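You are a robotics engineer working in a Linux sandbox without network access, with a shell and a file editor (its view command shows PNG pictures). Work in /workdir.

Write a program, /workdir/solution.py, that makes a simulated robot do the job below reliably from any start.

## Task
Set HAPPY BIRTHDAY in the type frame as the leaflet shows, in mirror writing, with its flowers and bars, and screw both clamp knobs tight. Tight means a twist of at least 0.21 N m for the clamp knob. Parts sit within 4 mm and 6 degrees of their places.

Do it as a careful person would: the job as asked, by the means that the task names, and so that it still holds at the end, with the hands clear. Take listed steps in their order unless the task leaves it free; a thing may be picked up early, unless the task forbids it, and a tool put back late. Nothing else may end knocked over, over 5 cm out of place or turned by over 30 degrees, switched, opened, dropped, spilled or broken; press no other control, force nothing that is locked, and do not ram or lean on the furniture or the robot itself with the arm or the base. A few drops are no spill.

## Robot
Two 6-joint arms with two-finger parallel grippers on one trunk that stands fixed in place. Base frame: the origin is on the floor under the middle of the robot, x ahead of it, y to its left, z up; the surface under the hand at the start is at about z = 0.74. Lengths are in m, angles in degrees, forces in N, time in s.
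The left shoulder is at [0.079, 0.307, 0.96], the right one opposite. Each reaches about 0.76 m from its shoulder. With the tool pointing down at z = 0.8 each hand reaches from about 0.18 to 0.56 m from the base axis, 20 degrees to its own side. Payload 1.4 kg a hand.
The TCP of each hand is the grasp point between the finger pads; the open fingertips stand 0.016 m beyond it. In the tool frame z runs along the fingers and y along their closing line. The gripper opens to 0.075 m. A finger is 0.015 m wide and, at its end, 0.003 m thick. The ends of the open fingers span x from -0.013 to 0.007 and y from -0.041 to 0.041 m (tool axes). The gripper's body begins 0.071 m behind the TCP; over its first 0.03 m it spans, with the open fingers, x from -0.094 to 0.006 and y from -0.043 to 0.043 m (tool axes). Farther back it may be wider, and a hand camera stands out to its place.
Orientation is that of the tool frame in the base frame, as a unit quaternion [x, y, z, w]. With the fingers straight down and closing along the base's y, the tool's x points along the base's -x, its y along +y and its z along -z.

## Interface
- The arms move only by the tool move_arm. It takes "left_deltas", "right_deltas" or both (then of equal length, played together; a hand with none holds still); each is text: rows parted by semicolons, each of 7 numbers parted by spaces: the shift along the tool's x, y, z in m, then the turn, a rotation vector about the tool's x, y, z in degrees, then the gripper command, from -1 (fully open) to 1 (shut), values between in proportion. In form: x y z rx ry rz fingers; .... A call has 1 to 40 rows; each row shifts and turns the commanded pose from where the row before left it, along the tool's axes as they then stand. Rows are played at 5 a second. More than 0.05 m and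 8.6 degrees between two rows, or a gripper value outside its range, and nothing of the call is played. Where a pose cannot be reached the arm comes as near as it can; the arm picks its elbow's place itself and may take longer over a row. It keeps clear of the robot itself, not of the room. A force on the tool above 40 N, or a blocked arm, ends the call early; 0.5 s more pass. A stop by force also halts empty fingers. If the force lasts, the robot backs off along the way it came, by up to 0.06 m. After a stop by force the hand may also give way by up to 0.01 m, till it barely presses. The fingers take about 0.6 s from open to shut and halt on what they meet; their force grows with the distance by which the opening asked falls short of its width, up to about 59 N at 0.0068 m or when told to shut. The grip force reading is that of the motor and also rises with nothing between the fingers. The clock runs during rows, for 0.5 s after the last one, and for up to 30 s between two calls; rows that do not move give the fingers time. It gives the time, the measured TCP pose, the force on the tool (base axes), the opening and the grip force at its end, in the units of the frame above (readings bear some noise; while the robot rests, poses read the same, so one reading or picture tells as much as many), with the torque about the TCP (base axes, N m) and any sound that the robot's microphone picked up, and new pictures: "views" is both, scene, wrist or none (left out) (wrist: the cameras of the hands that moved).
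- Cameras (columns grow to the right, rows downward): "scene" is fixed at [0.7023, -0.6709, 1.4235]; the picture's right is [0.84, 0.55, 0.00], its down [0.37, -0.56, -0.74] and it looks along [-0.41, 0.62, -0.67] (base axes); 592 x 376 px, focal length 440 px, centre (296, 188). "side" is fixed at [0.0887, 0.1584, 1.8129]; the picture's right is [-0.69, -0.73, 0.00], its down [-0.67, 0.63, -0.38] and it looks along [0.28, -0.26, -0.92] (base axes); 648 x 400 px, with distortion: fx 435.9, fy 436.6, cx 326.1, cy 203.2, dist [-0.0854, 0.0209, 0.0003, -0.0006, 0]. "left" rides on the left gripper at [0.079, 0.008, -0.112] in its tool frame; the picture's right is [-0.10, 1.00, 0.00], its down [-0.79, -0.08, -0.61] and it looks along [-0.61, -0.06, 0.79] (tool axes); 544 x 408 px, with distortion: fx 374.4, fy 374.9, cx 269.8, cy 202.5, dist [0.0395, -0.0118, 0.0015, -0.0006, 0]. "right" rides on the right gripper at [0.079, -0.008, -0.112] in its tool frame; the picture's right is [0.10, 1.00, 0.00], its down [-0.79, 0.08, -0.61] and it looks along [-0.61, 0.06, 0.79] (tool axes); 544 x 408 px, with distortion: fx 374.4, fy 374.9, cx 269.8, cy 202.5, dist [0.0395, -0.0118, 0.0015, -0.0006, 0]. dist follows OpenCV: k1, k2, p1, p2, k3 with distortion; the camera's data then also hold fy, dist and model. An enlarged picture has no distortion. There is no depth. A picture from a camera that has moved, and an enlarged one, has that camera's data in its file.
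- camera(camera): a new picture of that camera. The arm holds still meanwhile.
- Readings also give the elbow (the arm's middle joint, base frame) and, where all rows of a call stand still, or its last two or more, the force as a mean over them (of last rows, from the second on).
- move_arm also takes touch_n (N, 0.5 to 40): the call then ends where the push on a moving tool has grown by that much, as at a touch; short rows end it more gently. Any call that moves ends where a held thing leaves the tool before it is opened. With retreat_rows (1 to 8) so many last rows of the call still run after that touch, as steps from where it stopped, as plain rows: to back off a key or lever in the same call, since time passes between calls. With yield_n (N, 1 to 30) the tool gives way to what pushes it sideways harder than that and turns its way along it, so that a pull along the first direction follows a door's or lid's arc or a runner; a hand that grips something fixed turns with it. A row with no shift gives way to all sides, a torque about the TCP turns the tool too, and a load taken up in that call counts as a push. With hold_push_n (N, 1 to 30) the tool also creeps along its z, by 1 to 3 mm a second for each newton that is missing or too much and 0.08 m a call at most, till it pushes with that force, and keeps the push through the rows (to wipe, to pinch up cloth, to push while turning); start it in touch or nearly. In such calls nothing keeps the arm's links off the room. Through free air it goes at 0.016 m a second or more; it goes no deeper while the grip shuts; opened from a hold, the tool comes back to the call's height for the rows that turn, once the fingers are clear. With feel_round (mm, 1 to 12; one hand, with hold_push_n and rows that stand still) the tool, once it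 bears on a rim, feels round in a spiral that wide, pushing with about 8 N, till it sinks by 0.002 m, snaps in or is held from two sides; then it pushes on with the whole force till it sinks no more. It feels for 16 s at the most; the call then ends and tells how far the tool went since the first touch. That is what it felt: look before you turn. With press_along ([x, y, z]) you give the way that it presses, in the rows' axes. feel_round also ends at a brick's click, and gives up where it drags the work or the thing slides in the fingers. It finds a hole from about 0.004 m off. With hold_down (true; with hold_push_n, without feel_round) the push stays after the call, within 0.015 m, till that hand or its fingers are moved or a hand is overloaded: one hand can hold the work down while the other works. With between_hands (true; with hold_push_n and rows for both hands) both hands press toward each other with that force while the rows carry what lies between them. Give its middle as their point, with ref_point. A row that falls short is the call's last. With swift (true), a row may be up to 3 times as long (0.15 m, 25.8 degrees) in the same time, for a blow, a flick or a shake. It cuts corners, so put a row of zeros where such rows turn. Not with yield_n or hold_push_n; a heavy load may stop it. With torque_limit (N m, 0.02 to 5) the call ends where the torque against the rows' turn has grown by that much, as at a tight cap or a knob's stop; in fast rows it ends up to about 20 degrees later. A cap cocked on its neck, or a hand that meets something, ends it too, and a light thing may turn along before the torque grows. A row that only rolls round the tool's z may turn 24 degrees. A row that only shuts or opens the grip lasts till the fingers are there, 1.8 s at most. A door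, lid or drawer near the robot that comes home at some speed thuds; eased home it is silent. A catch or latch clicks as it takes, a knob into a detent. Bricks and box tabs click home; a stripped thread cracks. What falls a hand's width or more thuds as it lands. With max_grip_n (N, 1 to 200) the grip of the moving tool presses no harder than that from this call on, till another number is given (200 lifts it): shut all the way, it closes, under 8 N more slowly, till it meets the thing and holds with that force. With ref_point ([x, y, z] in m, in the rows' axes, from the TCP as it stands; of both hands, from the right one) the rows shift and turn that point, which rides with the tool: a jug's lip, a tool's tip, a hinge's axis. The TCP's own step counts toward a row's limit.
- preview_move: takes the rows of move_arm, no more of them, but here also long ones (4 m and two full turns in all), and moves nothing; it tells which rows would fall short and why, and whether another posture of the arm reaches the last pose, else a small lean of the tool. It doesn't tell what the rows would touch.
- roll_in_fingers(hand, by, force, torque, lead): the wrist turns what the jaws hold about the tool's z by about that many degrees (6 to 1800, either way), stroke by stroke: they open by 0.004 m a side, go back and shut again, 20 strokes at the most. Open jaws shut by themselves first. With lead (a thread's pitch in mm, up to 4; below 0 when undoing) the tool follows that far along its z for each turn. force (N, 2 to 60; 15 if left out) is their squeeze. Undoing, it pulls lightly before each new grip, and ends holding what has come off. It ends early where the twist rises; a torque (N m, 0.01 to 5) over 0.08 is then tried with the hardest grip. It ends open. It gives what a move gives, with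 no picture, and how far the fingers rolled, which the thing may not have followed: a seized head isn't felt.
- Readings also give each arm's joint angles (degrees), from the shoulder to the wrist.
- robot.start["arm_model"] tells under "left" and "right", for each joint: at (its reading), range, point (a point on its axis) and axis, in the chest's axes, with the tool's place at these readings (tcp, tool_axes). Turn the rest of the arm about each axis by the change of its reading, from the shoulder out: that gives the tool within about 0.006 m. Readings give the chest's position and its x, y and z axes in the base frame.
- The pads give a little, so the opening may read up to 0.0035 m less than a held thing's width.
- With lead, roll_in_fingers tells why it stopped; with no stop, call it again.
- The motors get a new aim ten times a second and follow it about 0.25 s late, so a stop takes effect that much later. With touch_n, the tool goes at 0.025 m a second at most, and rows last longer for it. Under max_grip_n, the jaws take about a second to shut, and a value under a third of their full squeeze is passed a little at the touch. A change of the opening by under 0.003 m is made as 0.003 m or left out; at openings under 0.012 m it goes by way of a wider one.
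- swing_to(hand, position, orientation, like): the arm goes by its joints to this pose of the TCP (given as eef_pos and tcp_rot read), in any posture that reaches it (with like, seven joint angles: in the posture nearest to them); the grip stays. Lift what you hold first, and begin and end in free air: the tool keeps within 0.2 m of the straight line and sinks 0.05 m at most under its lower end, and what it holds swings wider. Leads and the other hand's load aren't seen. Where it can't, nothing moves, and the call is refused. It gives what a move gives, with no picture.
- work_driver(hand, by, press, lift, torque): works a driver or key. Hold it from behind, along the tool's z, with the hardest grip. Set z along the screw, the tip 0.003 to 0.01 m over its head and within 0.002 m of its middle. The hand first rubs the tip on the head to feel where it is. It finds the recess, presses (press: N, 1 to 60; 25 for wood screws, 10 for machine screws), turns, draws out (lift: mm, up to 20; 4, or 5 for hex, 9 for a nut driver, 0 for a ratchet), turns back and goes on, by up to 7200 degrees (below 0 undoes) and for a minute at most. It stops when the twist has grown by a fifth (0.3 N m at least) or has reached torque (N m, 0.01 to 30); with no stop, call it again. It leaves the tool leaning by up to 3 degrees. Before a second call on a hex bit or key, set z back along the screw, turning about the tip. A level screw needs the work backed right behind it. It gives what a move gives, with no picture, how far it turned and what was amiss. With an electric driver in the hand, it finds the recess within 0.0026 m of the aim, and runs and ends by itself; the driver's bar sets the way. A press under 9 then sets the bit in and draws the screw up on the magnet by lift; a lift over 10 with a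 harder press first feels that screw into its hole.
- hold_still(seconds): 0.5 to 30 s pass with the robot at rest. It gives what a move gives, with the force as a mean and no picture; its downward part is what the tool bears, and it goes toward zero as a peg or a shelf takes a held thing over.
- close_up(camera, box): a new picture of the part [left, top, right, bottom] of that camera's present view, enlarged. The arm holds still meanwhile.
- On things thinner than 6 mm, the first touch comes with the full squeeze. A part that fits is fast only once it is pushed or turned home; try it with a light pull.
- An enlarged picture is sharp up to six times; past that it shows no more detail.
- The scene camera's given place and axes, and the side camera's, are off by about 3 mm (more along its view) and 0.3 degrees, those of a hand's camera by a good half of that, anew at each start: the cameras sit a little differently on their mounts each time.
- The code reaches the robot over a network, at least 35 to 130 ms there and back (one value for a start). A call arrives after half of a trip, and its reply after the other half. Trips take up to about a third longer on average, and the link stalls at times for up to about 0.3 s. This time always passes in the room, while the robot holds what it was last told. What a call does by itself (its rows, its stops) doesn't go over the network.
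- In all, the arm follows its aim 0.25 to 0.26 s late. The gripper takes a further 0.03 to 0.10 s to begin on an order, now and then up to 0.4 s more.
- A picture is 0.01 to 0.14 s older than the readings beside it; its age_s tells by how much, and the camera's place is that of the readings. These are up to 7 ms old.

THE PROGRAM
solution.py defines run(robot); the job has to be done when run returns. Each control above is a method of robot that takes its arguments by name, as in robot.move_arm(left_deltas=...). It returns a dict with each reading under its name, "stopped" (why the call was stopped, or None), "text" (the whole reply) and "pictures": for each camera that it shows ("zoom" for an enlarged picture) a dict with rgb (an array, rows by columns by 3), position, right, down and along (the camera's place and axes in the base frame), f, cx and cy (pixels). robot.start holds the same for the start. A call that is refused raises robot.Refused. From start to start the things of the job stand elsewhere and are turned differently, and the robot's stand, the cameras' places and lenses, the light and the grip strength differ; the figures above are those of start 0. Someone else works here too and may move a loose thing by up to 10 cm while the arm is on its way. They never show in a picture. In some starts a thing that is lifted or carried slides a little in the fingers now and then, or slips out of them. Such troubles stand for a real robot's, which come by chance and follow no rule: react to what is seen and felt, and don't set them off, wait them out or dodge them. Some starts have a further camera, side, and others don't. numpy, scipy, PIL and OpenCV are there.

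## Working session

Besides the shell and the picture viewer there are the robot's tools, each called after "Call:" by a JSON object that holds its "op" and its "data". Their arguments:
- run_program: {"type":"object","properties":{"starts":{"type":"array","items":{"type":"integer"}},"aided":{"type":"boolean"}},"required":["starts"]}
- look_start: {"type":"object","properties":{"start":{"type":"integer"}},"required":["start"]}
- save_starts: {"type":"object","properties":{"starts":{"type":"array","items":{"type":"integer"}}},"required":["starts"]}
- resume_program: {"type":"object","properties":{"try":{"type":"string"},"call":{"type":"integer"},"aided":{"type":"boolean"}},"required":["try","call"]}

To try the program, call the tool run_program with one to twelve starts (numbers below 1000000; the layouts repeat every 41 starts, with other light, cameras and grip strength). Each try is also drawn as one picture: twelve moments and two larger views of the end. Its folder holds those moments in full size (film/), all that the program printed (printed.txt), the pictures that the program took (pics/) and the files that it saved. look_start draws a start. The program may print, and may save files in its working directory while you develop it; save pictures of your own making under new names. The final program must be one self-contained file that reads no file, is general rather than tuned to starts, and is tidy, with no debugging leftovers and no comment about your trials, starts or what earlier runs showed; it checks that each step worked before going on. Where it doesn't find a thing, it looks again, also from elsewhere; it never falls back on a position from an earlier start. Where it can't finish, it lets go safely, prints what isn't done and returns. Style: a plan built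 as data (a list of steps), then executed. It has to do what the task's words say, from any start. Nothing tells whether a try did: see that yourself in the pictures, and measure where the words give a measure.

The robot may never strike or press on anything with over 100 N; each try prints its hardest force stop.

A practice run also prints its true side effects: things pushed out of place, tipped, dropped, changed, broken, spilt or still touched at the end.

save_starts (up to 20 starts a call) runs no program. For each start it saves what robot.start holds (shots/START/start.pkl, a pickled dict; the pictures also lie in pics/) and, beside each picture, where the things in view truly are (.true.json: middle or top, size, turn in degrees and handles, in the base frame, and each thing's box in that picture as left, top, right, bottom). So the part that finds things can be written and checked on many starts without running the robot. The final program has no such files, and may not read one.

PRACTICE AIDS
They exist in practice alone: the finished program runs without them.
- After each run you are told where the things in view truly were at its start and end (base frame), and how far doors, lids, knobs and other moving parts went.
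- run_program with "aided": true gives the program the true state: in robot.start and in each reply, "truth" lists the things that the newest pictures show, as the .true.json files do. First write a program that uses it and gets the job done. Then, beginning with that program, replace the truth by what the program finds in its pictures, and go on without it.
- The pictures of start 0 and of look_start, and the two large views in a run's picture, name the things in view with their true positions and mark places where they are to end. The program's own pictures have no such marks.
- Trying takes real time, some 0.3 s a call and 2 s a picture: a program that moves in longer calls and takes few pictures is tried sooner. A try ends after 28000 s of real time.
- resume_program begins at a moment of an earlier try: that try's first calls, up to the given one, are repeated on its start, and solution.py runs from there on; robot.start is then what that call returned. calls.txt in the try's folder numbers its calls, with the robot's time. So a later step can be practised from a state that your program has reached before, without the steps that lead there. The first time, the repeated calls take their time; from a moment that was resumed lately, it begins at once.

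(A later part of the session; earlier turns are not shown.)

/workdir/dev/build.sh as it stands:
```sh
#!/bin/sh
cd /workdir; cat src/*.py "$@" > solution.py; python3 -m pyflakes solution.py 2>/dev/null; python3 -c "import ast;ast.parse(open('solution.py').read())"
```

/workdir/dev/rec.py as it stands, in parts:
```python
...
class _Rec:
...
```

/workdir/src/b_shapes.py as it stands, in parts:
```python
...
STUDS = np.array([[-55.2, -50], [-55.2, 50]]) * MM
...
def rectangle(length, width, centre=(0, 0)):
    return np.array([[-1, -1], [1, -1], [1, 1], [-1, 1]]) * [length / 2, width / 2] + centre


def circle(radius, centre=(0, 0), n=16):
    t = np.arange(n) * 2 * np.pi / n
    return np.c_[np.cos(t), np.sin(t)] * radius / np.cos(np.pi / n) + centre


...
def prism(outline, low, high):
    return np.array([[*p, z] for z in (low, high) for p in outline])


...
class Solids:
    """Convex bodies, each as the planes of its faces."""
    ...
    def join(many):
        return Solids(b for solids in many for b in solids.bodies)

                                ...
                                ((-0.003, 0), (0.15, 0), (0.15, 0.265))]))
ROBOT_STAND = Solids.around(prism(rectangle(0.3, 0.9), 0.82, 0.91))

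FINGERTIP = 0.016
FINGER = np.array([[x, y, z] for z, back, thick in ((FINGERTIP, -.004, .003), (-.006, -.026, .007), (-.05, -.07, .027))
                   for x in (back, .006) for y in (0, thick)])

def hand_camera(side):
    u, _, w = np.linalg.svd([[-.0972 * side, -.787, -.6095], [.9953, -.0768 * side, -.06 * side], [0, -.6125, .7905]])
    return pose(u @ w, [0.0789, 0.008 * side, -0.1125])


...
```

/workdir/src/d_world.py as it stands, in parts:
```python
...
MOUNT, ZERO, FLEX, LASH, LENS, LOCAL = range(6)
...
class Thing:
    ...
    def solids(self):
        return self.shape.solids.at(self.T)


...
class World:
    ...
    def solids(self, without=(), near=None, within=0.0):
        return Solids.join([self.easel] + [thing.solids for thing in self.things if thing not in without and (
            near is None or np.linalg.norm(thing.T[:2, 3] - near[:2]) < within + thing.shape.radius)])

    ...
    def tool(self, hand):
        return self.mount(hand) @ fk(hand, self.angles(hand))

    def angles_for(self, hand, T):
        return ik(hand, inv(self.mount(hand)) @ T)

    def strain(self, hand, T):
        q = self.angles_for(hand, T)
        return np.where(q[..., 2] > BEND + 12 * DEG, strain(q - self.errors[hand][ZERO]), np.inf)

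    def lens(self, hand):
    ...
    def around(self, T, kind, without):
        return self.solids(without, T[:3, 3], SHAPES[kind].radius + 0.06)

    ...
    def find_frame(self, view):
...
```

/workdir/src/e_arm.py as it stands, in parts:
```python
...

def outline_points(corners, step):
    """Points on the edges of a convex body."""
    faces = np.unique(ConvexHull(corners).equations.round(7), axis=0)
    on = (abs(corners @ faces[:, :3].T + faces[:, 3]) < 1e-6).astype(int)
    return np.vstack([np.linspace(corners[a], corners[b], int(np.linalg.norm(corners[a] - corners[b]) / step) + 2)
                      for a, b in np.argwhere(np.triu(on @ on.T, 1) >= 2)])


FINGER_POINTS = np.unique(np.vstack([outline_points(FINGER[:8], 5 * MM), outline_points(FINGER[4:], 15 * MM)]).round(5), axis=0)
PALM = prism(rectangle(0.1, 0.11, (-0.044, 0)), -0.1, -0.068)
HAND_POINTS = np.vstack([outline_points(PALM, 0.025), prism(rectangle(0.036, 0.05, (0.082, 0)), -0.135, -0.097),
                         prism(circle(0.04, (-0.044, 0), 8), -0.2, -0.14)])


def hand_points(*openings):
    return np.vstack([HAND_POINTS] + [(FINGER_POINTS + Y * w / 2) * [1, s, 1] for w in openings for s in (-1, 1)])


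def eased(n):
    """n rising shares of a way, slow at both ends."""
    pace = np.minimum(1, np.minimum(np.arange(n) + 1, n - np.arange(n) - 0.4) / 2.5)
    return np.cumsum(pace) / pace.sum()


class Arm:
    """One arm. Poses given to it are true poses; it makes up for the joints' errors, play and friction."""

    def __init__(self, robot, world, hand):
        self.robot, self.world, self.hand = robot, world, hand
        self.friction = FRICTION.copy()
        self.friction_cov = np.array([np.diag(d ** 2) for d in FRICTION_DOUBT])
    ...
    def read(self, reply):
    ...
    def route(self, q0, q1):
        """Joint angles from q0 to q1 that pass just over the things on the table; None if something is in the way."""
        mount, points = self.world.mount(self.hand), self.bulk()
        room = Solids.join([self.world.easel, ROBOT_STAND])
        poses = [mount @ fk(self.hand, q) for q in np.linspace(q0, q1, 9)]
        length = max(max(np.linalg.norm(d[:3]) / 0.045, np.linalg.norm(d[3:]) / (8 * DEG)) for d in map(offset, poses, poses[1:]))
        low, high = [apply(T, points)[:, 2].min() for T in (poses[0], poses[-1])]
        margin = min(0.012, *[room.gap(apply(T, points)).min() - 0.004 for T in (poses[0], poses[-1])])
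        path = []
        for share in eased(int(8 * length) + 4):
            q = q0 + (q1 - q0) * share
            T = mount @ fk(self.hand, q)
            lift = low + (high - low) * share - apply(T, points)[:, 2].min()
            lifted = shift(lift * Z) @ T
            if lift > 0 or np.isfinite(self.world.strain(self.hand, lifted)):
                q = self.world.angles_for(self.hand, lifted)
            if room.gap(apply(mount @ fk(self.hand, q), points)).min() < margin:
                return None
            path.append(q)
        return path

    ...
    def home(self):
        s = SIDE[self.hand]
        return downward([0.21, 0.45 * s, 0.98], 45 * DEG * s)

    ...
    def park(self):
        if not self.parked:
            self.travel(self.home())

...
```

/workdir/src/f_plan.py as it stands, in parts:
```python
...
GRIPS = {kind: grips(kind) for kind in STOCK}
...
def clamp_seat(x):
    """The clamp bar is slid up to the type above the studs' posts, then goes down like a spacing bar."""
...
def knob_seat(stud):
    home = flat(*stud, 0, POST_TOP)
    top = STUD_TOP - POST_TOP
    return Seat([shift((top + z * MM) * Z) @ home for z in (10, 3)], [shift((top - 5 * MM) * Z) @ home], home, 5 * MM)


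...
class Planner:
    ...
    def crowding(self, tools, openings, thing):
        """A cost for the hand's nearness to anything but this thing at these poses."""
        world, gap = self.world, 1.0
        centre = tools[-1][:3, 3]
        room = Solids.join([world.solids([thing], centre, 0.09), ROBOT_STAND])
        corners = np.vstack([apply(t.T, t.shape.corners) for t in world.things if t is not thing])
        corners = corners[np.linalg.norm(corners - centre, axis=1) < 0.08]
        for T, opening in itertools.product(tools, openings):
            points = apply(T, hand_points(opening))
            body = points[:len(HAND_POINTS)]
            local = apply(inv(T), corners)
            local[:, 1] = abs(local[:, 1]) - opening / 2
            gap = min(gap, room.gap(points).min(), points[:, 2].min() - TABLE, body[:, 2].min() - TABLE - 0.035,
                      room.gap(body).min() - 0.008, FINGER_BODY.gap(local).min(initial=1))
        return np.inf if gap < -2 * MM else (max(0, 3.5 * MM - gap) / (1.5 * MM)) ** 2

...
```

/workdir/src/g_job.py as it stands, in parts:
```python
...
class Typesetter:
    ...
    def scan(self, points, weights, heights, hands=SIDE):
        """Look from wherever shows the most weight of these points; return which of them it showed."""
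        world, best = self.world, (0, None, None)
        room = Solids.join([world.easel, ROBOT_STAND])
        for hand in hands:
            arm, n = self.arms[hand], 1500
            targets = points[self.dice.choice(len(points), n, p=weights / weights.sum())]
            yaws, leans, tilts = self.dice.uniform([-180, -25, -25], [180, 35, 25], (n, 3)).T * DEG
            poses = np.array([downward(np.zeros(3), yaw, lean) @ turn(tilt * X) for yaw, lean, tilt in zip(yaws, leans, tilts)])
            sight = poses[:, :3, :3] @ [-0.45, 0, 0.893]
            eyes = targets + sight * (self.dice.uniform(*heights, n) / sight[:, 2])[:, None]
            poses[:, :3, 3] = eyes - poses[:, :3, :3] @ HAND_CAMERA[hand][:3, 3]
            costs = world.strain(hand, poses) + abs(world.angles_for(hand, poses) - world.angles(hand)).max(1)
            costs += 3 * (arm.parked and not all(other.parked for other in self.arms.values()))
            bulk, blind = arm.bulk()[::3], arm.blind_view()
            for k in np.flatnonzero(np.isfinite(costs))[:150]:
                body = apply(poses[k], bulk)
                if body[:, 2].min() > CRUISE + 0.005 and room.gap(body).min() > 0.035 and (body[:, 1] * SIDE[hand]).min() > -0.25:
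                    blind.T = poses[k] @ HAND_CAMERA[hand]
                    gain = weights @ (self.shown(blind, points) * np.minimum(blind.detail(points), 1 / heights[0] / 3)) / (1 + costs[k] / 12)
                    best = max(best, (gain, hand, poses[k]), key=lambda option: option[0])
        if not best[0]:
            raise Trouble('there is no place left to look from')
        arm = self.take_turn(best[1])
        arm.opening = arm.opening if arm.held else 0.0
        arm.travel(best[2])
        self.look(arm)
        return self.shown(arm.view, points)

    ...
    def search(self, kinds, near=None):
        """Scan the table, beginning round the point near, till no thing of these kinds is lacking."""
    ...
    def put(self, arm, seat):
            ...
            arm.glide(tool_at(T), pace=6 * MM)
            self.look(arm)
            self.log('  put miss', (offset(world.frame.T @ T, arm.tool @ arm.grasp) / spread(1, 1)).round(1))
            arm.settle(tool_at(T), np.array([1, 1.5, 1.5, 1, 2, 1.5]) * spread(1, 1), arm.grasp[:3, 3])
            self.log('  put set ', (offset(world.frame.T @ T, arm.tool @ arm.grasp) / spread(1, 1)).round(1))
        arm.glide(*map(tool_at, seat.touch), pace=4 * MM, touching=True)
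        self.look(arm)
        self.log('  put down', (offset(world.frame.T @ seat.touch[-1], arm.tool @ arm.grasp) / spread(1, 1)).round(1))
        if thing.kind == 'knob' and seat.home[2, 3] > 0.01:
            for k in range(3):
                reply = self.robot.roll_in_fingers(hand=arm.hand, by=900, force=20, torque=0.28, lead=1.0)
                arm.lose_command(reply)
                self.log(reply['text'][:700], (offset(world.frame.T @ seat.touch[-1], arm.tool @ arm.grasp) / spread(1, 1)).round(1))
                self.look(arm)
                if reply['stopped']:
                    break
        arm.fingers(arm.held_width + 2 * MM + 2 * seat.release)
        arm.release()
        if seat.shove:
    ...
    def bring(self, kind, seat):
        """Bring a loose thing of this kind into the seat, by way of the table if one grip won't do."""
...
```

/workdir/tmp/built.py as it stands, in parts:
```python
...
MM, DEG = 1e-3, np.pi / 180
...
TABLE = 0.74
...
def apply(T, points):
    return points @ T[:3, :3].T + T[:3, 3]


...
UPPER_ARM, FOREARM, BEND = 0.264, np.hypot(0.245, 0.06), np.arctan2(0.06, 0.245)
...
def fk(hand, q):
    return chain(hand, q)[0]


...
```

```bash
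cd /workdir; python3 - <<'E'
p='src/b_shapes.py';s=open(p).read()
s=s.replace("ROBOT_STAND = Solids.around(prism(rectangle(0.3, 0.9), 0.82, 0.91))","ROBOT_STAND = Solids.around(prism(rectangle(0.28, 0.9), 0.835, 0.893))")
s=s.replace('''def hand_camera(side):''','''def outline_points(corners, step):
    """Points on the edges of a convex body."""
    faces = np.unique(ConvexHull(corners).equations.round(7), axis=0)
    on = (abs(corners @ faces[:, :3].T + faces[:, 3]) < 1e-6).astype(int)
    return np.unique(np.vstack([np.linspace(corners[a], corners[b], int(np.linalg.norm(corners[a] - corners[b]) / step) + 2)
                                for a, b in np.argwhere(np.triu(on @ on.T, 1) >= 2)]).round(5), axis=0)


FINGER_POINTS = np.vstack([outline_points(FINGER[:8], 5 * MM), outline_points(FINGER[4:], 15 * MM)])
PALM = prism(rectangle(0.09, 0.12, (-0.04, 0)), -0.12, -0.06)
CAMERA_POINTS = outline_points(prism(rectangle(0.028, 0.03, (0.084, 0)), -0.135, -0.102), 0.02)
HAND_POINTS = np.vstack([outline_points(PALM, 0.025), CAMERA_POINTS, prism(circle(0.04, (-0.044, 0), 8), -0.2, -0.14)])


def hand_points(*openings):
    return np.vstack([HAND_POINTS] + [(FINGER_POINTS + Y * w / 2) * [1, s, 1] for w in openings for s in (-1, 1)])


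def stand_gap(tools):
    """How much nearer to the robot's stand the arm would go from each of these tool poses."""
    points = np.vstack([outline_points(PALM, 0.05), CAMERA_POINTS[::2], [[-0.044, 0, -0.17]]])
    margins = np.where(points[:, 0] > 0.05, 0.004, 0.029)
    near = tools[..., 0, 3] < 0.4
    placed = np.einsum('nij,kj->nki', tools[near][:, :3, :3], points) + tools[near][:, None, :3, 3]
    gaps = np.ones(near.shape)
    gaps[near] = (ROBOT_STAND.gap(placed.reshape(-1, 3)).reshape(-1, len(points)) - margins).min(1)
    return gaps


def hand_camera(side):''')
s=s.replace("(-.05, -.07, .027))","(-.05, -.07, .03))")
open(p,'w').write(s)
p='src/e_arm.py';s=open(p).read()
a=s.index('def outline_points');b=s.index('def eased')
s=s[:a]+s[b:]
s=s.replace('''        room = Solids.join([self.world.easel, ROBOT_STAND])
        poses =''','''
        def gap(T):
            return min(self.world.easel.gap(apply(T, points)).min(), stand_gap(T))

        poses =''')
s=s.replace("margin = min(0.012, *[room.gap(apply(T, points)).min() - 0.004 for T in (poses[0], poses[-1])])","margin = min(0.012, gap(poses[0]) - 0.004, gap(poses[-1]) - 0.004)")
s=s.replace("if room.gap(apply(mount @ fk(self.hand, q), points)).min() < margin:","if gap(mount @ fk(self.hand, q)) < margin:")
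open(p,'w').write(s)
p='src/d_world.py';s=open(p).read()
s=s.replace('''        q = self.angles_for(hand, T)
        return np.where(q[..., 2] > BEND + 12 * DEG, strain(q - self.errors[hand][ZERO]), np.inf)
''','''        q, gap = self.angles_for(hand, T), stand_gap(T)
        cost = strain(q - self.errors[hand][ZERO]) + (np.maximum(0, 0.025 - gap) / 0.008) ** 2
        return np.where((q[..., 2] > BEND + 12 * DEG) & (gap > 0), cost, np.inf)
''')
open(p,'w').write(s)
p='src/f_plan.py';s=open(p).read()
s=s.replace("room = Solids.join([world.solids([thing], centre, 0.09), ROBOT_STAND])","room = world.solids([thing], centre, 0.2)")
s=s.replace("body[:, 2].min() - TABLE - 0.035,","body[:, 2].min() - TABLE - 0.012,")
open(p,'w').write(s)
p='src/g_job.py';s=open(p).read()
s=s.replace('''        room = Solids.join([world.easel, ROBOT_STAND])
''','').replace("room.gap(body).min() > 0.035","world.easel.gap(body).min() > 0.035")
s=s.replace('''        if thing.kind == 'knob' and seat.home[2, 3] > 0.01:
''','''        if thing.kind == 'knob' and seat.home[2, 3] > 0.01:
            self.log('forces', arm.reply[arm.hand + '_contact_force'], arm.reply[arm.hand + '_ft_torque'], arm.tool[:3, 2])
''')
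open(p,'w').write(s)
E
cat > dev/x5.py <<'E'

def run(robot):
    t0=_time.time()
    job=Typesetter(_Rec(robot))
    try:
        job.find_frame();job.search(['clamp','knob']);w=job.world;w.found_at=[np.array(p) for p in ((.2,-.4),(.2,.4),(.5,.4),(.5,-.4))]
        job.bring('clamp',clamp_seat(-33.2*MM))
        job.log([a.friction.T/DEG for a in job.arms.values()])
        GRIPS['knob']=[g for g in GRIPS['knob'] if g.T[2,2]<-.999]
        for stud in STUDS: job.bring('knob',knob_seat(stud))
        for a in job.arms.values(): a.park()
    except Exception: job.log(_tb.format_exc())
    print('%.0f s'%(_time.time()-t0))
E
sh dev/build.sh dev/rec.py dev/x5.py
```

```text
(no output)
```

Call:
{"op": "run_program", "data": {"starts": [0]}}

```text
start 0: the program ran to its end; ended at 243 s after 96 calls; force stops 0; side effects: none; picture: runs/014_start0/film.png
truly, at the start (base frame, m): flower type block middle [0.366, -0.27, 0.752], turned 138.0 degrees; letter h type block middle [0.481, -0.194, 0.752], turned 160.0 degrees; letter a type block middle [0.508, 0.114, 0.752], turned -83.0 degrees; letter p type block middle [0.243, -0.402, 0.752], turned -32.0 degrees; letter p type block middle [0.561, -0.317, 0.752], turned -135.0 degrees; letter y type block middle [0.298, 0.448, 0.752], turned 130.0 degrees; flower type block middle [0.3, -0.166, 0.752], turned 49.0 degrees; letter b type block middle [0.348, 0.222, 0.752], turned -44.0 degrees; letter i type block middle [0.492, -0.008, 0.752], turned -1.0 degrees; letter r type block middle [0.232, -0.007, 0.752], turned 32.0 degrees; letter t type block middle [0.173, -0.117, 0.752], turned -76.0 degrees; letter h type block middle [0.372, 0.129, 0.752], turned 95.0 degrees; letter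 d type block middle [0.291, -0.255, 0.752], turned -22.0 degrees; letter a type block middle [0.42, 0.377, 0.752], turned -107.0 degrees; letter y type block middle [0.525, -0.133, 0.752], turned 178.0 degrees; spacing bar middle [0.222, 0.146, 0.747], turned -128.0 degrees
truly, at the end (base frame, m): flower type block middle [0.366, -0.27, 0.752], turned 138.0 degrees; letter h type block middle [0.481, -0.194, 0.752], turned 160.0 degrees; letter a type block middle [0.508, 0.114, 0.752], turned -83.0 degrees; letter p type block middle [0.243, -0.402, 0.752], turned -32.0 degrees; letter p type block middle [0.561, -0.317, 0.752], turned -135.0 degrees; letter y type block middle [0.298, 0.448, 0.752], turned 130.0 degrees; flower type block middle [0.3, -0.166, 0.752], turned 49.0 degrees; letter b type block middle [0.348, 0.222, 0.752], turned -44.0 degrees; letter i type block middle [0.492, -0.008, 0.752], turned -1.0 degrees; letter r type block middle [0.232, -0.007, 0.752], turned 32.0 degrees; letter t type block middle [0.173, -0.117, 0.752], turned -76.0 degrees; letter h type block middle [0.372, 0.129, 0.752], turned 95.0 degrees; letter d type block middle [0.291, -0.255, 0.752], turned -22.0 degrees; letter a type block middle [0.42, 0.377, 0.752], turned -107.0 degrees; letter y type block middle [0.525, -0.133, 0.752], turned 178.0 degrees; spacing bar middle [0.222, 0.146, 0.747], turned -128.0 degrees
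205 s
```

```bash
cd /workdir/runs/014_start0; grep -v "scan" out.txt | cut -c1-330 | grep -v "^[a-z]*_\|^chest\|^clock" | head -90
```

```text
   8    13 easel [(np.float64(0.6974209653243311), array([ 0.579, -0.009]), np.float64(0.20725784867432662))]
  24    60 move clamp right cost 0.0 direct [ 0.383 -0.394] [-1.794  0.    34.931] [ 0.174  0.    -0.985] 0.03
  29    70   pick miss [-0.6  0.5 -1.5  0.2  0.4  0. ]
  30    72   pick set  [-0.1  0.2 -0.7  0.1  0.2  0.2]
  31    73   width 0.0114 0.012 59.1
  33    75   grasp (array([-0.6,  0.3,  2.1,  0.1, -0.9, -0.4]), np.float64(0.85), np.int64(33))
  35    80   grasp (array([ 0.1, -0.2, -0.4,  0.1,  0.5,  0.5]), np.float64(0.85), np.int64(33))
  37    82   grasp (array([-0. , -0.1, -0.1,  0.1, -0. ,  0.1]), np.float64(0.84), np.int64(32))
  37    82   put miss [ 1.3 -1.2 -0.7  0.1 -0.1  0. ]
  38    84   put set  [ 0.4 -0.7 -0.7  0.1 -0.1 -0.2]
  40    86   grasp (array([ 0.3, -0.1, -0.1,  0.1, -0.1,  0. ]), np.float64(0.89), np.int64(34))
  40    86   put miss [ 0.7 -0.9  0.1  0.1  0.  -0.3]
  40    86   put set  [ 0.7 -0.9  0.1  0.1  0.  -0.3]
  42    91   grasp (array([ 0.6, -0. , -0.1, -0. ,  0.6,  0.2]), np.float64(0.85), np.int64(33))
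  42    91   put down [-0.2  1.4  8.4 -0.5 -0.4 -0.5]
  45    94   lies True [ 1.3  2.   0.1 -0.  -0.  -0.4]
  45    94 [array([[ 0.37 ,  0.353,  0.444,  0.645,  0.581,  0.74 ],
       [ 0.   ,  0.098,  0.063,  0.155,  0.168,  0.13 ],
       [ 0.   , -0.015, -0.017, -0.061, -0.088, -0.001],
       [-0.013,  0.007, -0.025, -0.026, -0.026,  0.005],
       [ 0.   , -0.7  , -0.7  , -5.   , -5.   , -5.   ]]), array([[ 0.265,  0.377,  0.486,  0.605,  0.635,  0.714],
       [ 0.   ,  0.098,  0.07 ,  0.121,  0.153,  0.131],
       [ 0.   , -0.029, -0.001,  0.016, -0.077, -0.003],
       [ 0.018, -0.012,  0.002, -0.008,  0.02 ,  0.031],
       [ 0.   , -0.602, -0.802, -4.928, -5.273, -4.998]])]
  45    94 move knob left cost 0.7 direct [ 0.252 -0.076] [ 0.707  0.707 30.   ] [ 0.  0. -1.] 0.043
  50   108   pick miss [-0.4 -0.5 -0.9  0.1  0.3 -3.3]
  53   112   pick set  [ 0.4  0.4 -0.4  0.5  1.  -0.3]
  54   113   width 0.0244 0.025 59.0
  56   115   grasp (array([ 0.6, -0.5, -0.7,  0.1, -1.2,  0. ]), np.float64(0.7), np.int64(21))
  58   118   grasp (array([-0.2, -0. , -0.1,  0. , -0.5,  0. ]), np.float64(0.72), np.int64(21))
  60   120   grasp (array([ 0. ,  0.1, -0.1,  0. , -0.1,  0. ]), np.float64(0.72), np.int64(21))
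  60   120   put miss [-1.   0.7 -0.1  0.1 -0.4 -0. ]
  60   120   put set  [-1.   0.7 -0.1  0.1 -0.4 -0. ]
  62   122   grasp (array([-0.1,  0. ,  0.1,  0. , -0.1,  0. ]), np.float64(0.75), np.int64(21))
  62   122   put miss [-0.2 -0.6 -0.5  0.1 -0.1  0. ]
  62   122   put set  [-0.2 -0.6 -0.5  0.1 -0.1  0. ]
  64   124   grasp (array([-0., -0.,  0.,  0., -0.,  0.]), np.float64(0.79), np.int64(22))
  64   124   put down [-0.6 -0.   3.5 -0.2 -0.   0.2]
  64   124 forces [-0.7, 0.7, 3.8] [0.07, -0.05, 0.04] [-0.027 -0.023 -0.999]
  65   148 STOPPED roll_in_fingers the grip shut on nothing
  65   148 clock: 148.0
  66   148   grasp (array([-1.5, -0.5,  0. , -0.1, -4. , -0. ]), np.float64(0.18), np.int64(6))
  71   152   lies False [-0. -0. -0.  0.  0.  0.]
  71   152 move knob left cost 1.1 direct [0.483 0.047] [-0.707 -0.707 30.   ] [ 0.  0. -1.] 0.043
  75   158   pick miss [ 1.4  1.3  0.6  0.1 -0.   2.6]
  76   160   pick set  [ 0.4 -0.7 -0.  -0.2  0.7  0.2]
  77   161   width 0.0244 0.025 58.9
  79   164   grasp (array([ 1.2, -0.1, -1.1, -0.1, -0. ,  0. ]), np.float64(0.72), np.int64(21))
  81   167   grasp (array([ 0.1,  0.1, -0.4, -0.1, -0.3,  0. ]), np.float64(0.72), np.int64(21))
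  83   169   grasp (array([ 0.1,  0.1, -0.2, -0. ,  0.1,  0. ]), np.float64(0.69), np.int64(20))
  83   169   put miss [ 0.4  1.8 -0.8  0.1  0.1  0.3]
  85   172   put set  [-0.1  1.3 -0.8  0.2 -0.   0.1]
  87   174   grasp (array([ 0.1, -0. , -0.2, -0. ,  0.1,  0. ]), np.float64(0.69), np.int64(20))
  87   174   put miss [-0.4 -1.2 -0.4 -0.1  0.2  0. ]
  87   174   put set  [-0.4 -1.2 -0.4 -0.1  0.2  0. ]
  89   176   grasp (array([-0. , -0. , -0.1, -0. ,  0. ,  0. ]), np.float64(0.71), np.int64(20))
  89   176   put down [-0.7 -1.2  7.  -0.2  0.2 -0. ]
  89   176 forces [-1.9, -1.4, 6.5] [-0.02, 0.04, 0.0] [-0.003 -0.001 -1.   ]
  90   235 STOPPED roll_in_fingers the grip shut on nothing
  90   235 clock: 235.2
  91   235   grasp (array([ 3.2, -3. ,  0.5,  0.1, -1.5, -0. ]), np.float64(0.4), np.int64(14))
  95   238   lies False [ 0. -0. -0. -0. -0.  0.]
```

```bash
cd /workdir; ls; wc -l src/*.py dev/*.py; ls runs/014_start0 runs/014_start0/film
```

```text
dev
pics
runs
shots
solution.py
src
start0
tmp
   165 src/a_geo.py
   182 src/b_shapes.py
   278 src/c_vision.py
   308 src/d_world.py
   243 src/e_arm.py
   187 src/f_plan.py
   228 src/g_job.py
    39 dev/again.py
    27 dev/e1.py
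    58 dev/e2.py
    45 dev/e3.py
    31 dev/e4.py
    26 dev/e5.py
    61 dev/kin.py
    17 dev/load.py
    14 dev/mont.py
    31 dev/ortho.py
    47 dev/rec.py
    42 dev/replay.py
    62 dev/shapes.py
    96 dev/trk.py
    24 dev/x1.py
     7 dev/x2.py
    22 dev/x3.py
    19 dev/x4.py
    13 dev/x5.py
  2272 total
runs/014_start0:
calls.txt
film
film.png
o0006.jpg
o0008.jpg
o0010.jpg
o0012.jpg
o0015.jpg
o0017.jpg
o0019.jpg
o0022.jpg
o0024.jpg
o0027.jpg
o0029.jpg
o0033.jpg
o0035.jpg
o0037.jpg
o0040.jpg
o0042.jpg
o0045.jpg
o0048.jpg
o0050.jpg
o0056.jpg
o0058.jpg
o0060.jpg
o0062.jpg
o0064.jpg
o0066.jpg
o0071.jpg
o0073.jpg
o0075.jpg
o0079.jpg
o0081.jpg
o0083.jpg
o0087.jpg
o0089.jpg
o0091.jpg
o0095.jpg
out.txt
pics
printed.txt
solution.py

runs/014_start0/film:
00_0s.png
01_20s.png
02_43s.png
03_56s.png
04_70s.png
05_86s.png
06_100s.png
07_111s.png
08_124s.png
09_156s.png
10_176s.png
11_243s.png
```

```bash
cd /workdir; cat src/a_geo.py src/b_shapes.py
```

```text
"""Set HAPPY BIRTHDAY in the type frame as the leaflet shows and screw both clamp knobs tight.

The job is a list of steps (PLAN, at the end of the file). Every picture feeds one filter that
holds the places of the things and the errors of the arms; every move is aimed through it.
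"""
import itertools
from dataclasses import dataclass

import cv2
import numpy as np
from scipy.spatial import ConvexHull
from scipy.spatial.transform import Rotation

MM, DEG = 1e-3, np.pi / 180
X, Y, Z = np.eye(3)
TABLE = 0.74
WORK_AREA = np.array([[0.12, -0.65], [0.88, 0.70]])


# ---------------------------------------------------------------- poses

def unit(v):
    return v / np.linalg.norm(v, axis=-1, keepdims=True)


def rot(v):
    return cv2.Rodrigues(np.array(v, float))[0]


def rotvec(R):
    return Rotation.from_matrix(R).as_rotvec()


def skew(v):
    return np.array([[0, -v[2], v[1]], [v[2], 0, -v[0]], [-v[1], v[0], 0]])


def pose(R, p=(0, 0, 0)):
    T = np.eye(4)
    T[:3, :3], T[:3, 3] = R, p
    return T


def shift(p):
    return pose(np.eye(3), p)


def turn(v, about=np.zeros(3)):
    R = rot(v)
    return pose(R, about - R @ about)


def flat(x, y, yaw, z=TABLE):
    return pose(rot(yaw * Z), (x, y, z))


def inv(T):
    return pose(T[:3, :3].T, -T[:3, :3].T @ T[:3, 3])


def apply(T, points):
    return points @ T[:3, :3].T + T[:3, 3]


def nudge(T, d):
    """T shifted by d[:3] and turned by d[3:] about its own origin, in base axes."""
    return pose(rot(d[3:]) @ T[:3, :3], T[:3, 3] + d[:3])


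def offset(A, B):
    """The nudge that takes A to B."""
    return np.r_[B[:3, 3] - A[:3, 3], rotvec(B[:3, :3] @ A[:3, :3].T)]


def carry(d):
    """Matrix that takes a nudge over to a point d further on the same body."""
    A = np.eye(6)
    A[:3, 3:] = -skew(d)
    return A


def heading(T):
    return np.arctan2(T[1, 0] - T[0, 1], T[0, 0] + T[1, 1])


def spread(mm, degrees):
    return np.r_[np.ones(3) * mm * MM, np.ones(3) * degrees * DEG]


def grid(*axes):
    return np.stack(np.meshgrid(*axes, indexing='ij'), -1).reshape(-1, len(axes))


# ---------------------------------------------------------------- kinematics

SIDE = {'left': 1, 'right': -1}
LOW = np.array([-148, -88, 2, -88, 2, -118]) * DEG
HIGH = np.array([173, 118, 175, 88, 178, 118]) * DEG
UPPER_ARM, FOREARM, BEND = 0.264, np.hypot(0.245, 0.06), np.arctan2(0.06, 0.245)


def shoulder(hand):
    return np.array([0.06, 0.3 * SIDE[hand], 0.96])


def chain(hand, q):
    """The tool's pose, and a point on each joint and its axis."""
    s = SIDE[hand]
    points = shoulder(hand) + [[0, 0, 0], [.02, 0, 0], [.02, 0, .264], [-.04, 0, .509], [-.04, 0, .583], [-.04, 0, .583]]
    axes = np.array([-s * Z, Y, Y, Y, -s * X, Y])
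    tool = pose(np.array([X, s * Z, -s * Y]).T, points[5] + [0.044, -0.1663 * s, 0])
    M = np.eye(4)
    for j in range(6):
        step = turn(axes[j] * q[j], points[j])
        points[j], axes[j] = apply(M, points[j]), M[:3, :3] @ axes[j]
        M = M @ step
    return M @ tool, points, axes


def fk(hand, q):
    return chain(hand, q)[0]


def jacobian(hand, q):
    T, points, axes = chain(hand, q)
    return np.vstack([np.cross(axes, T[:3, 3] - points).T, axes.T])


def ik(hand, T):
    """Joint angles for a pose or a stack of poses; out of reach, the elbow comes out straight."""
    s, x, z = SIDE[hand], T[..., :3, 0], T[..., :3, 2]
    wrist = T[..., :3, 3] - 0.044 * x - 0.1663 * z - shoulder(hand)
    azimuth = np.arctan2(wrist[..., 1], wrist[..., 0])
    out = np.stack([np.cos(azimuth), np.sin(azimuth), 0 * azimuth], -1)
    pitch = np.arctan2((z * out).sum(-1), z[..., 2]) % (2 * np.pi)
    swivel = np.arccos(np.clip(-s * np.cross(out, z)[..., 2], -1, 1))
    r = (wrist * out).sum(-1) - 0.02 - 0.074 * np.sin(pitch)
    h = wrist[..., 2] - 0.074 * np.cos(pitch)
    elbow = np.arccos(np.clip((r * r + h * h - UPPER_ARM ** 2 - FOREARM ** 2) / (2 * UPPER_ARM * FOREARM), -1, 1))
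    lift = np.arctan2(r, h) - np.arctan2(FOREARM * np.sin(elbow), UPPER_ARM + FOREARM * np.cos(elbow))
    zero = np.cos(pitch)[..., None] * out - np.sin(pitch)[..., None] * Z
    roll = -s * np.arctan2((np.cross(zero, x) * z).sum(-1), (zero * x).sum(-1))
    return np.stack([-s * azimuth, lift, elbow + BEND, pitch - lift - elbow - BEND, swivel, roll], -1)


def strain(q):
    """A cost that grows toward the joint limits and a straight elbow; infinite past them."""
    limit = np.minimum(q - LOW, HIGH - q).min(-1) / DEG
    elbow = (q[..., 2] - BEND) / DEG
    cost = (np.maximum(0, 14 - limit) / 7) ** 2 + (np.maximum(0, 65 - elbow) / 20) ** 2
    return np.where((limit > 5) & (elbow > 18), cost, np.inf)


def weight_torques(hand, q, load):
    T, points, axes = chain(hand, q)
    centres = np.vstack([(points[1:4] + points[2:5]) / 2, apply(T, np.array([[-.044, 0, -.13], [-.03, 0, -.085], [0, 0, .02]]))])
    weights = np.array([11.8, 9.8, 4.4, 3.4, 5.9, load])
    return np.array([np.cross(Z, weights[max(j - 1, 0):] @ (centres[max(j - 1, 0):] - points[j])) @ axes[j] for j in range(6)])


def downward(p, yaw=0.0, lean=0.0):
    """A tool pose with the fingers down, turned by yaw, its tips swung away from its camera by lean."""
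    return pose(rot(yaw * Z) @ rot(-lean * Y) @ np.diag([-1.0, 1, -1]), p)


# ---------------------------------------------------------------- shapes

WARM, INK, ANY, NONE = range(4)
DEPTH, WOOD, RELIEF = 29.9 * MM, 20.4 * MM, 22.7 * MM
WIDTH = dict(zip('*HAPYBIRTDSEN', np.array([27, 22, 24, 19, 23, 20, 12, 21.4, 18, 21, 19.5, 18.5, 23.4]) * MM))
GLYPHS = {
    'H': '-9.7,-12.5 -3.5,-12.5 -3.5,-3.2 3.5,-3.2 3.5,-12.5 9.7,-12.5 9.7,12.5 3.5,12.5 3.5,3.3 -3.5,3.3 -3.5,12.5 -9.7,12.5',
    'A': '-10.8,-12.5 -4.4,-12.5 -3.5,-9.1 3.5,-9.1 4.4,-12.5 10.8,-12.5 3.7,12.5 -3.7,12.5|0,5.5 2.2,-3.3 -2.2,-3.3',
    'P': '-8.2,4 -7.5,-.5 -5.6,-3.2 -2.6,-4.4 2.1,-4.4 2.1,-12.5 8.2,-12.5 8.2,12.5 -2.6,12.5 -5.6,11.3 -7.5,8.6'
         '|2.1,6.6 2.1,1.4 -1,1.4 -2.1,4 -1,6.6',
    'Y': '-3,-12.5 3,-12.5 3,-2.6 10.1,12.5 3.6,12.5 0,4.4 -3.6,12.5 -10.1,12.5 -3,-2.6',
    'B': '-5.5,.6 -8,-2 -8.7,-5.5 -7.7,-9.9 -4.2,-12.5 8.7,-12.5 8.7,12.5 -3.6,12.5 -7.4,10 -8.3,6 -7.6,2.7'
         '|2.7,7 2.7,2.8 -1.4,2.8 -2.2,4.9 -1.4,7|2.7,-2.5 2.7,-6.6 -1.9,-6.6 -2.8,-4.5 -1.9,-2.5',
    'I': '-3.1,-12.5 3.1,-12.5 3.1,12.5 -3.1,12.5',
    'R': '-9.2,-12.5 -2.5,-12.5 .6,-3.6 3.1,-3.6 3.1,-12.5 9.2,-12.5 9.2,12.5 -3.2,12.5 -6.5,11 -8.5,7.6 -8.8,3.5 -7.6,-.1 -5.5,-2.7'
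         '|3.1,6.4 3.1,2.3 -1.6,2.3 -2.7,4.3 -1.6,6.4',
    'T': '-2.6,-12.5 2.6,-12.5 2.6,6 7.7,6 7.7,12.5 -7.7,12.5 -7.7,6 -2.6,6',
    'D': '-9.2,0 -8.6,-5 -6.8,-9.1 -3.7,-11.6 1,-12.5 9.2,-12.5 9.2,12.5 1,12.5 -3.7,11.6 -6.8,9.1 -8.6,5'
         '|3,6.5 3,-6.5 0,-6.4 -2.1,-4.7 -2.8,0 -2.1,4.7 0,6.4',
    'S': '0,12.5 -4,11.8 -7,9.5 -8.3,3.9 -3,3.9 -2,6.4 1,6.7 2.2,5 1,3.9 -5,1.6 -7.4,-1 -8.1,-5 -6.9,-9.5 -4,-11.8 0,-12.5 '
         '3.8,-11.8 6.8,-9.3 7.9,-4.4 2.6,-4.4 1.4,-6.9 -1.6,-6.9 -2.3,-5.1 -.8,-4 5,-2.1 7.7,.6 8.3,4.5 6.9,9.6 4,11.9',
    'E': '8,-12.5 8,12.5 -7.7,12.5 -7.7,6.4 2.2,6.4 2.2,3.1 -6.2,3.1 -6.2,-2.8 2.2,-2.8 2.2,-6.4 -8,-6.4 -8,-12.5',
    'N': '-10.3,-12.5 -4.4,-12.5 4.2,.5 4.2,-12.5 10.3,-12.5 10.3,12.5 4.4,12.5 -4.2,-.5 -4.2,12.5 -10.3,12.5',
}
TWO_WAYS = {'*', 'H', 'I', 'S', 'N', 'bar', 'clamp'}
BAR = np.array([162, 18, 15]) * MM
CLAMP, HANDLE = np.array([162, 24, 13]) * MM, np.array([23.5, 12, 14]) * MM
KNOB_RADIUS, KNOB_HEAD, KNOB_TOP, FLANGE_RADIUS, FLANGE_TOP = np.array([12.5, 12, 22.7, 13.9, 1.5]) * MM
INSIDE = np.array([74.4, 81.9]) * MM
BED, RAIL, RAIL_TOP, POST_TOP, STUD_TOP = np.array([5.7, 12.4, 15.2, 18.9, 31]) * MM
STUDS = np.array([[-55.2, -50], [-55.2, 50]]) * MM
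LEAFLET, LEAFLET_LEAN = np.array([0.42, 0.297]), 30 * DEG


def rectangle(length, width, centre=(0, 0)):
    return np.array([[-1, -1], [1, -1], [1, 1], [-1, 1]]) * [length / 2, width / 2] + centre


def circle(radius, centre=(0, 0), n=16):
    t = np.arange(n) * 2 * np.pi / n
    return np.c_[np.cos(t), np.sin(t)] * radius / np.cos(np.pi / n) + centre


def glyph(kind):
    """Outlines of a block's raised mirror letter, each with the ink on its left."""
    if kind == '*':
        petal = (circle(0.95, n=10) * [3.9, 2.25] + [7.7, 0]) * MM
        return [petal @ rot(k * np.pi / 4 * Z)[:2, :2] for k in range(8)]
    loops = [np.array([p.split(',') for p in text.split()], np.float32) for text in GLYPHS[kind].split('|')]
    return [p[::1 if (cv2.contourArea(p, True) > 0) == (k == 0) else -1].astype(float) * MM for k, p in enumerate(loops)]


def prism(outline, low, high):
    return np.array([[*p, z] for z in (low, high) for p in outline])


def prism_edges(outline, low, high, look, step):
    """Rows of: point, stride, the normals of both faces, and how it looks as an outline and as a crease."""
    rows, crease = [], NONE if look == INK else ANY
    ahead = np.roll(outline, -1, 0) - outline
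    outward = unit(np.c_[ahead[:, 1], -ahead[:, 0], 0 * ahead[:, 0]])
    for i, (a, side, normal) in enumerate(zip(outline, ahead, outward)):
        lines = [([*a, z], [*side, 0], up, crease) for z, up in ((low, -Z), (high, Z))]
        if look != INK:
            lines.append(([*a, low], (high - low) * Z, outward[i - 1], crease if len(outline) == 4 else NONE))
        for start, span, other, inner in lines:
            n = max(1, round(np.linalg.norm(span) / step))
            stride = np.array(span) / n
            rows += [[*(start + stride * (k + 0.5)), *stride, *other, *normal, look, inner] for k in range(n)]
    return np.array(rows)


class Solids:
    """Convex bodies, each as the planes of its faces."""

    def __init__(self, bodies):
        self.bodies = list(bodies)
        self.planes = np.vstack(self.bodies + [np.zeros((0, 4))])
        self.starts = np.cumsum([0] + [len(b) for b in self.bodies])[:-1]

    @staticmethod
    def around(*corner_sets):
        return Solids(np.unique(ConvexHull(c).equations.round(7), axis=0) for c in corner_sets)

    @staticmethod
    def join(many):
        return Solids(b for solids in many for b in solids.bodies)

    def at(self, T):
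        M = inv(T)
        return Solids(b @ M for b in self.bodies)

    def gap(self, points):
        """How far each point is from the nearest body; below zero inside."""
        if not self.bodies:
            return np.ones(len(points))
        return np.maximum.reduceat(points @ self.planes[:, :3].T + self.planes[:, 3], self.starts, 1).min(1)

    def hide(self, points, eye, grow):
        """Which points are hidden from the eye."""
        if not self.bodies:
            return np.zeros(len(points), bool)
        out = points @ self.planes[:, :3].T + self.planes[:, 3] - grow
        rate = (eye - points) @ self.planes[:, :3].T + 1e-12
        enter = np.maximum.reduceat(np.where(rate < 0, -out / rate, 0), self.starts, 1)
        leave = np.minimum.reduceat(np.where(rate > 0, -out / rate, 1), self.starts, 1)
        return (leave > np.maximum(enter, 0)).any(1)


class Shape:
    def __init__(self, prisms, look, step, print_edges=()):
        self.hulls = [prism(*p) for p in prisms]
        self.solids = Solids.around(*self.hulls)
        self.corners = np.vstack(self.hulls)
        self.radius = np.linalg.norm(self.corners, axis=1).max()
        self.middle = (self.corners.min(0) + self.corners.max(0)) / 2
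        self.edges = np.vstack([prism_edges(*p, look, step) for p in prisms] + list(print_edges))


def frame_prisms():
    (x, y), r = INSIDE, RAIL
    parts = [(rectangle(2 * (x + r), 222.4 * MM), 0, BED)]
    for s, stud in zip((-1, 1), STUDS):
        parts += [(rectangle(r, 2 * (y + r), (s * (x + r / 2), 0)), BED, RAIL_TOP),
                  (rectangle(2 * x, r, (0, s * (y + r / 2))), BED, RAIL_TOP),
                  (circle(6.9 * MM, stud, 10), BED, POST_TOP), (circle(2.3 * MM, stud, 6), POST_TOP, STUD_TOP)]
    return parts


SHAPES = {kind: Shape([(rectangle(width, DEPTH), 0, WOOD)], WARM, 3 * MM,
                      [prism_edges(loop, WOOD, RELIEF, INK, 3 * MM) for loop in glyph(kind)])
          for kind, width in WIDTH.items()}
SHAPES['bar'] = Shape([(rectangle(*BAR[:2]), 0, BAR[2])], WARM, 4 * MM)
SHAPES['clamp'] = Shape([(rectangle(*CLAMP[:2]), 0, CLAMP[2]), (rectangle(*HANDLE[:2]), CLAMP[2], CLAMP[2] + HANDLE[2])], ANY, 4 * MM)
SHAPES['knob'] = Shape([(circle(FLANGE_RADIUS), 0, FLANGE_TOP), (circle(KNOB_RADIUS), KNOB_HEAD, KNOB_TOP)], WARM, 4 * MM)
SHAPES['frame'] = Shape(frame_prisms(), ANY, 8 * MM)
EASEL = Solids.around(np.array([[x, y, z] for y in (-LEAFLET[0] / 2, LEAFLET[0] / 2) for x, z in
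                                ((-0.003, 0), (0.15, 0), (0.15, 0.265))]))
ROBOT_STAND = Solids.around(prism(rectangle(0.28, 0.9), 0.835, 0.893))

FINGERTIP = 0.016
FINGER = np.array([[x, y, z] for z, back, thick in ((FINGERTIP, -.004, .003), (-.006, -.026, .007), (-.05, -.07, .03))
                   for x in (back, .006) for y in (0, thick)])


def outline_points(corners, step):
    """Points on the edges of a convex body."""
    faces = np.unique(ConvexHull(corners).equations.round(7), axis=0)
    on = (abs(corners @ faces[:, :3].T + faces[:, 3]) < 1e-6).astype(int)
    return np.unique(np.vstack([np.linspace(corners[a], corners[b], int(np.linalg.norm(corners[a] - corners[b]) / step) + 2)
                                for a, b in np.argwhere(np.triu(on @ on.T, 1) >= 2)]).round(5), axis=0)


FINGER_POINTS = np.vstack([outline_points(FINGER[:8], 5 * MM), outline_points(FINGER[4:], 15 * MM)])
PALM = prism(rectangle(0.09, 0.12, (-0.04, 0)), -0.12, -0.06)
CAMERA_POINTS = outline_points(prism(rectangle(0.028, 0.03, (0.084, 0)), -0.135, -0.102), 0.02)
HAND_POINTS = np.vstack([outline_points(PALM, 0.025), CAMERA_POINTS, prism(circle(0.04, (-0.044, 0), 8), -0.2, -0.14)])


def hand_points(*openings):
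    return np.vstack([HAND_POINTS] + [(FINGER_POINTS + Y * w / 2) * [1, s, 1] for w in openings for s in (-1, 1)])


def stand_gap(tools):
    """How much nearer to the robot's stand the arm would go from each of these tool poses."""
    points = np.vstack([outline_points(PALM, 0.05), CAMERA_POINTS[::2], [[-0.044, 0, -0.17]]])
    margins = np.where(points[:, 0] > 0.05, 0.004, 0.029)
    near = tools[..., 0, 3] < 0.4
    placed = np.einsum('nij,kj->nki', tools[near][:, :3, :3], points) + tools[near][:, None, :3, 3]
    gaps = np.ones(near.shape)
    gaps[near] = (ROBOT_STAND.gap(placed.reshape(-1, 3)).reshape(-1, len(points)) - margins).min(1)
    return gaps


def hand_camera(side):
    u, _, w = np.linalg.svd([[-.0972 * side, -.787, -.6095], [.9953, -.0768 * side, -.06 * side], [0, -.6125, .7905]])
    return pose(u @ w, [0.0789, 0.008 * side, -0.1125])


HAND_CAMERA = {hand: hand_camera(side) for hand, side in SIDE.items()}
```

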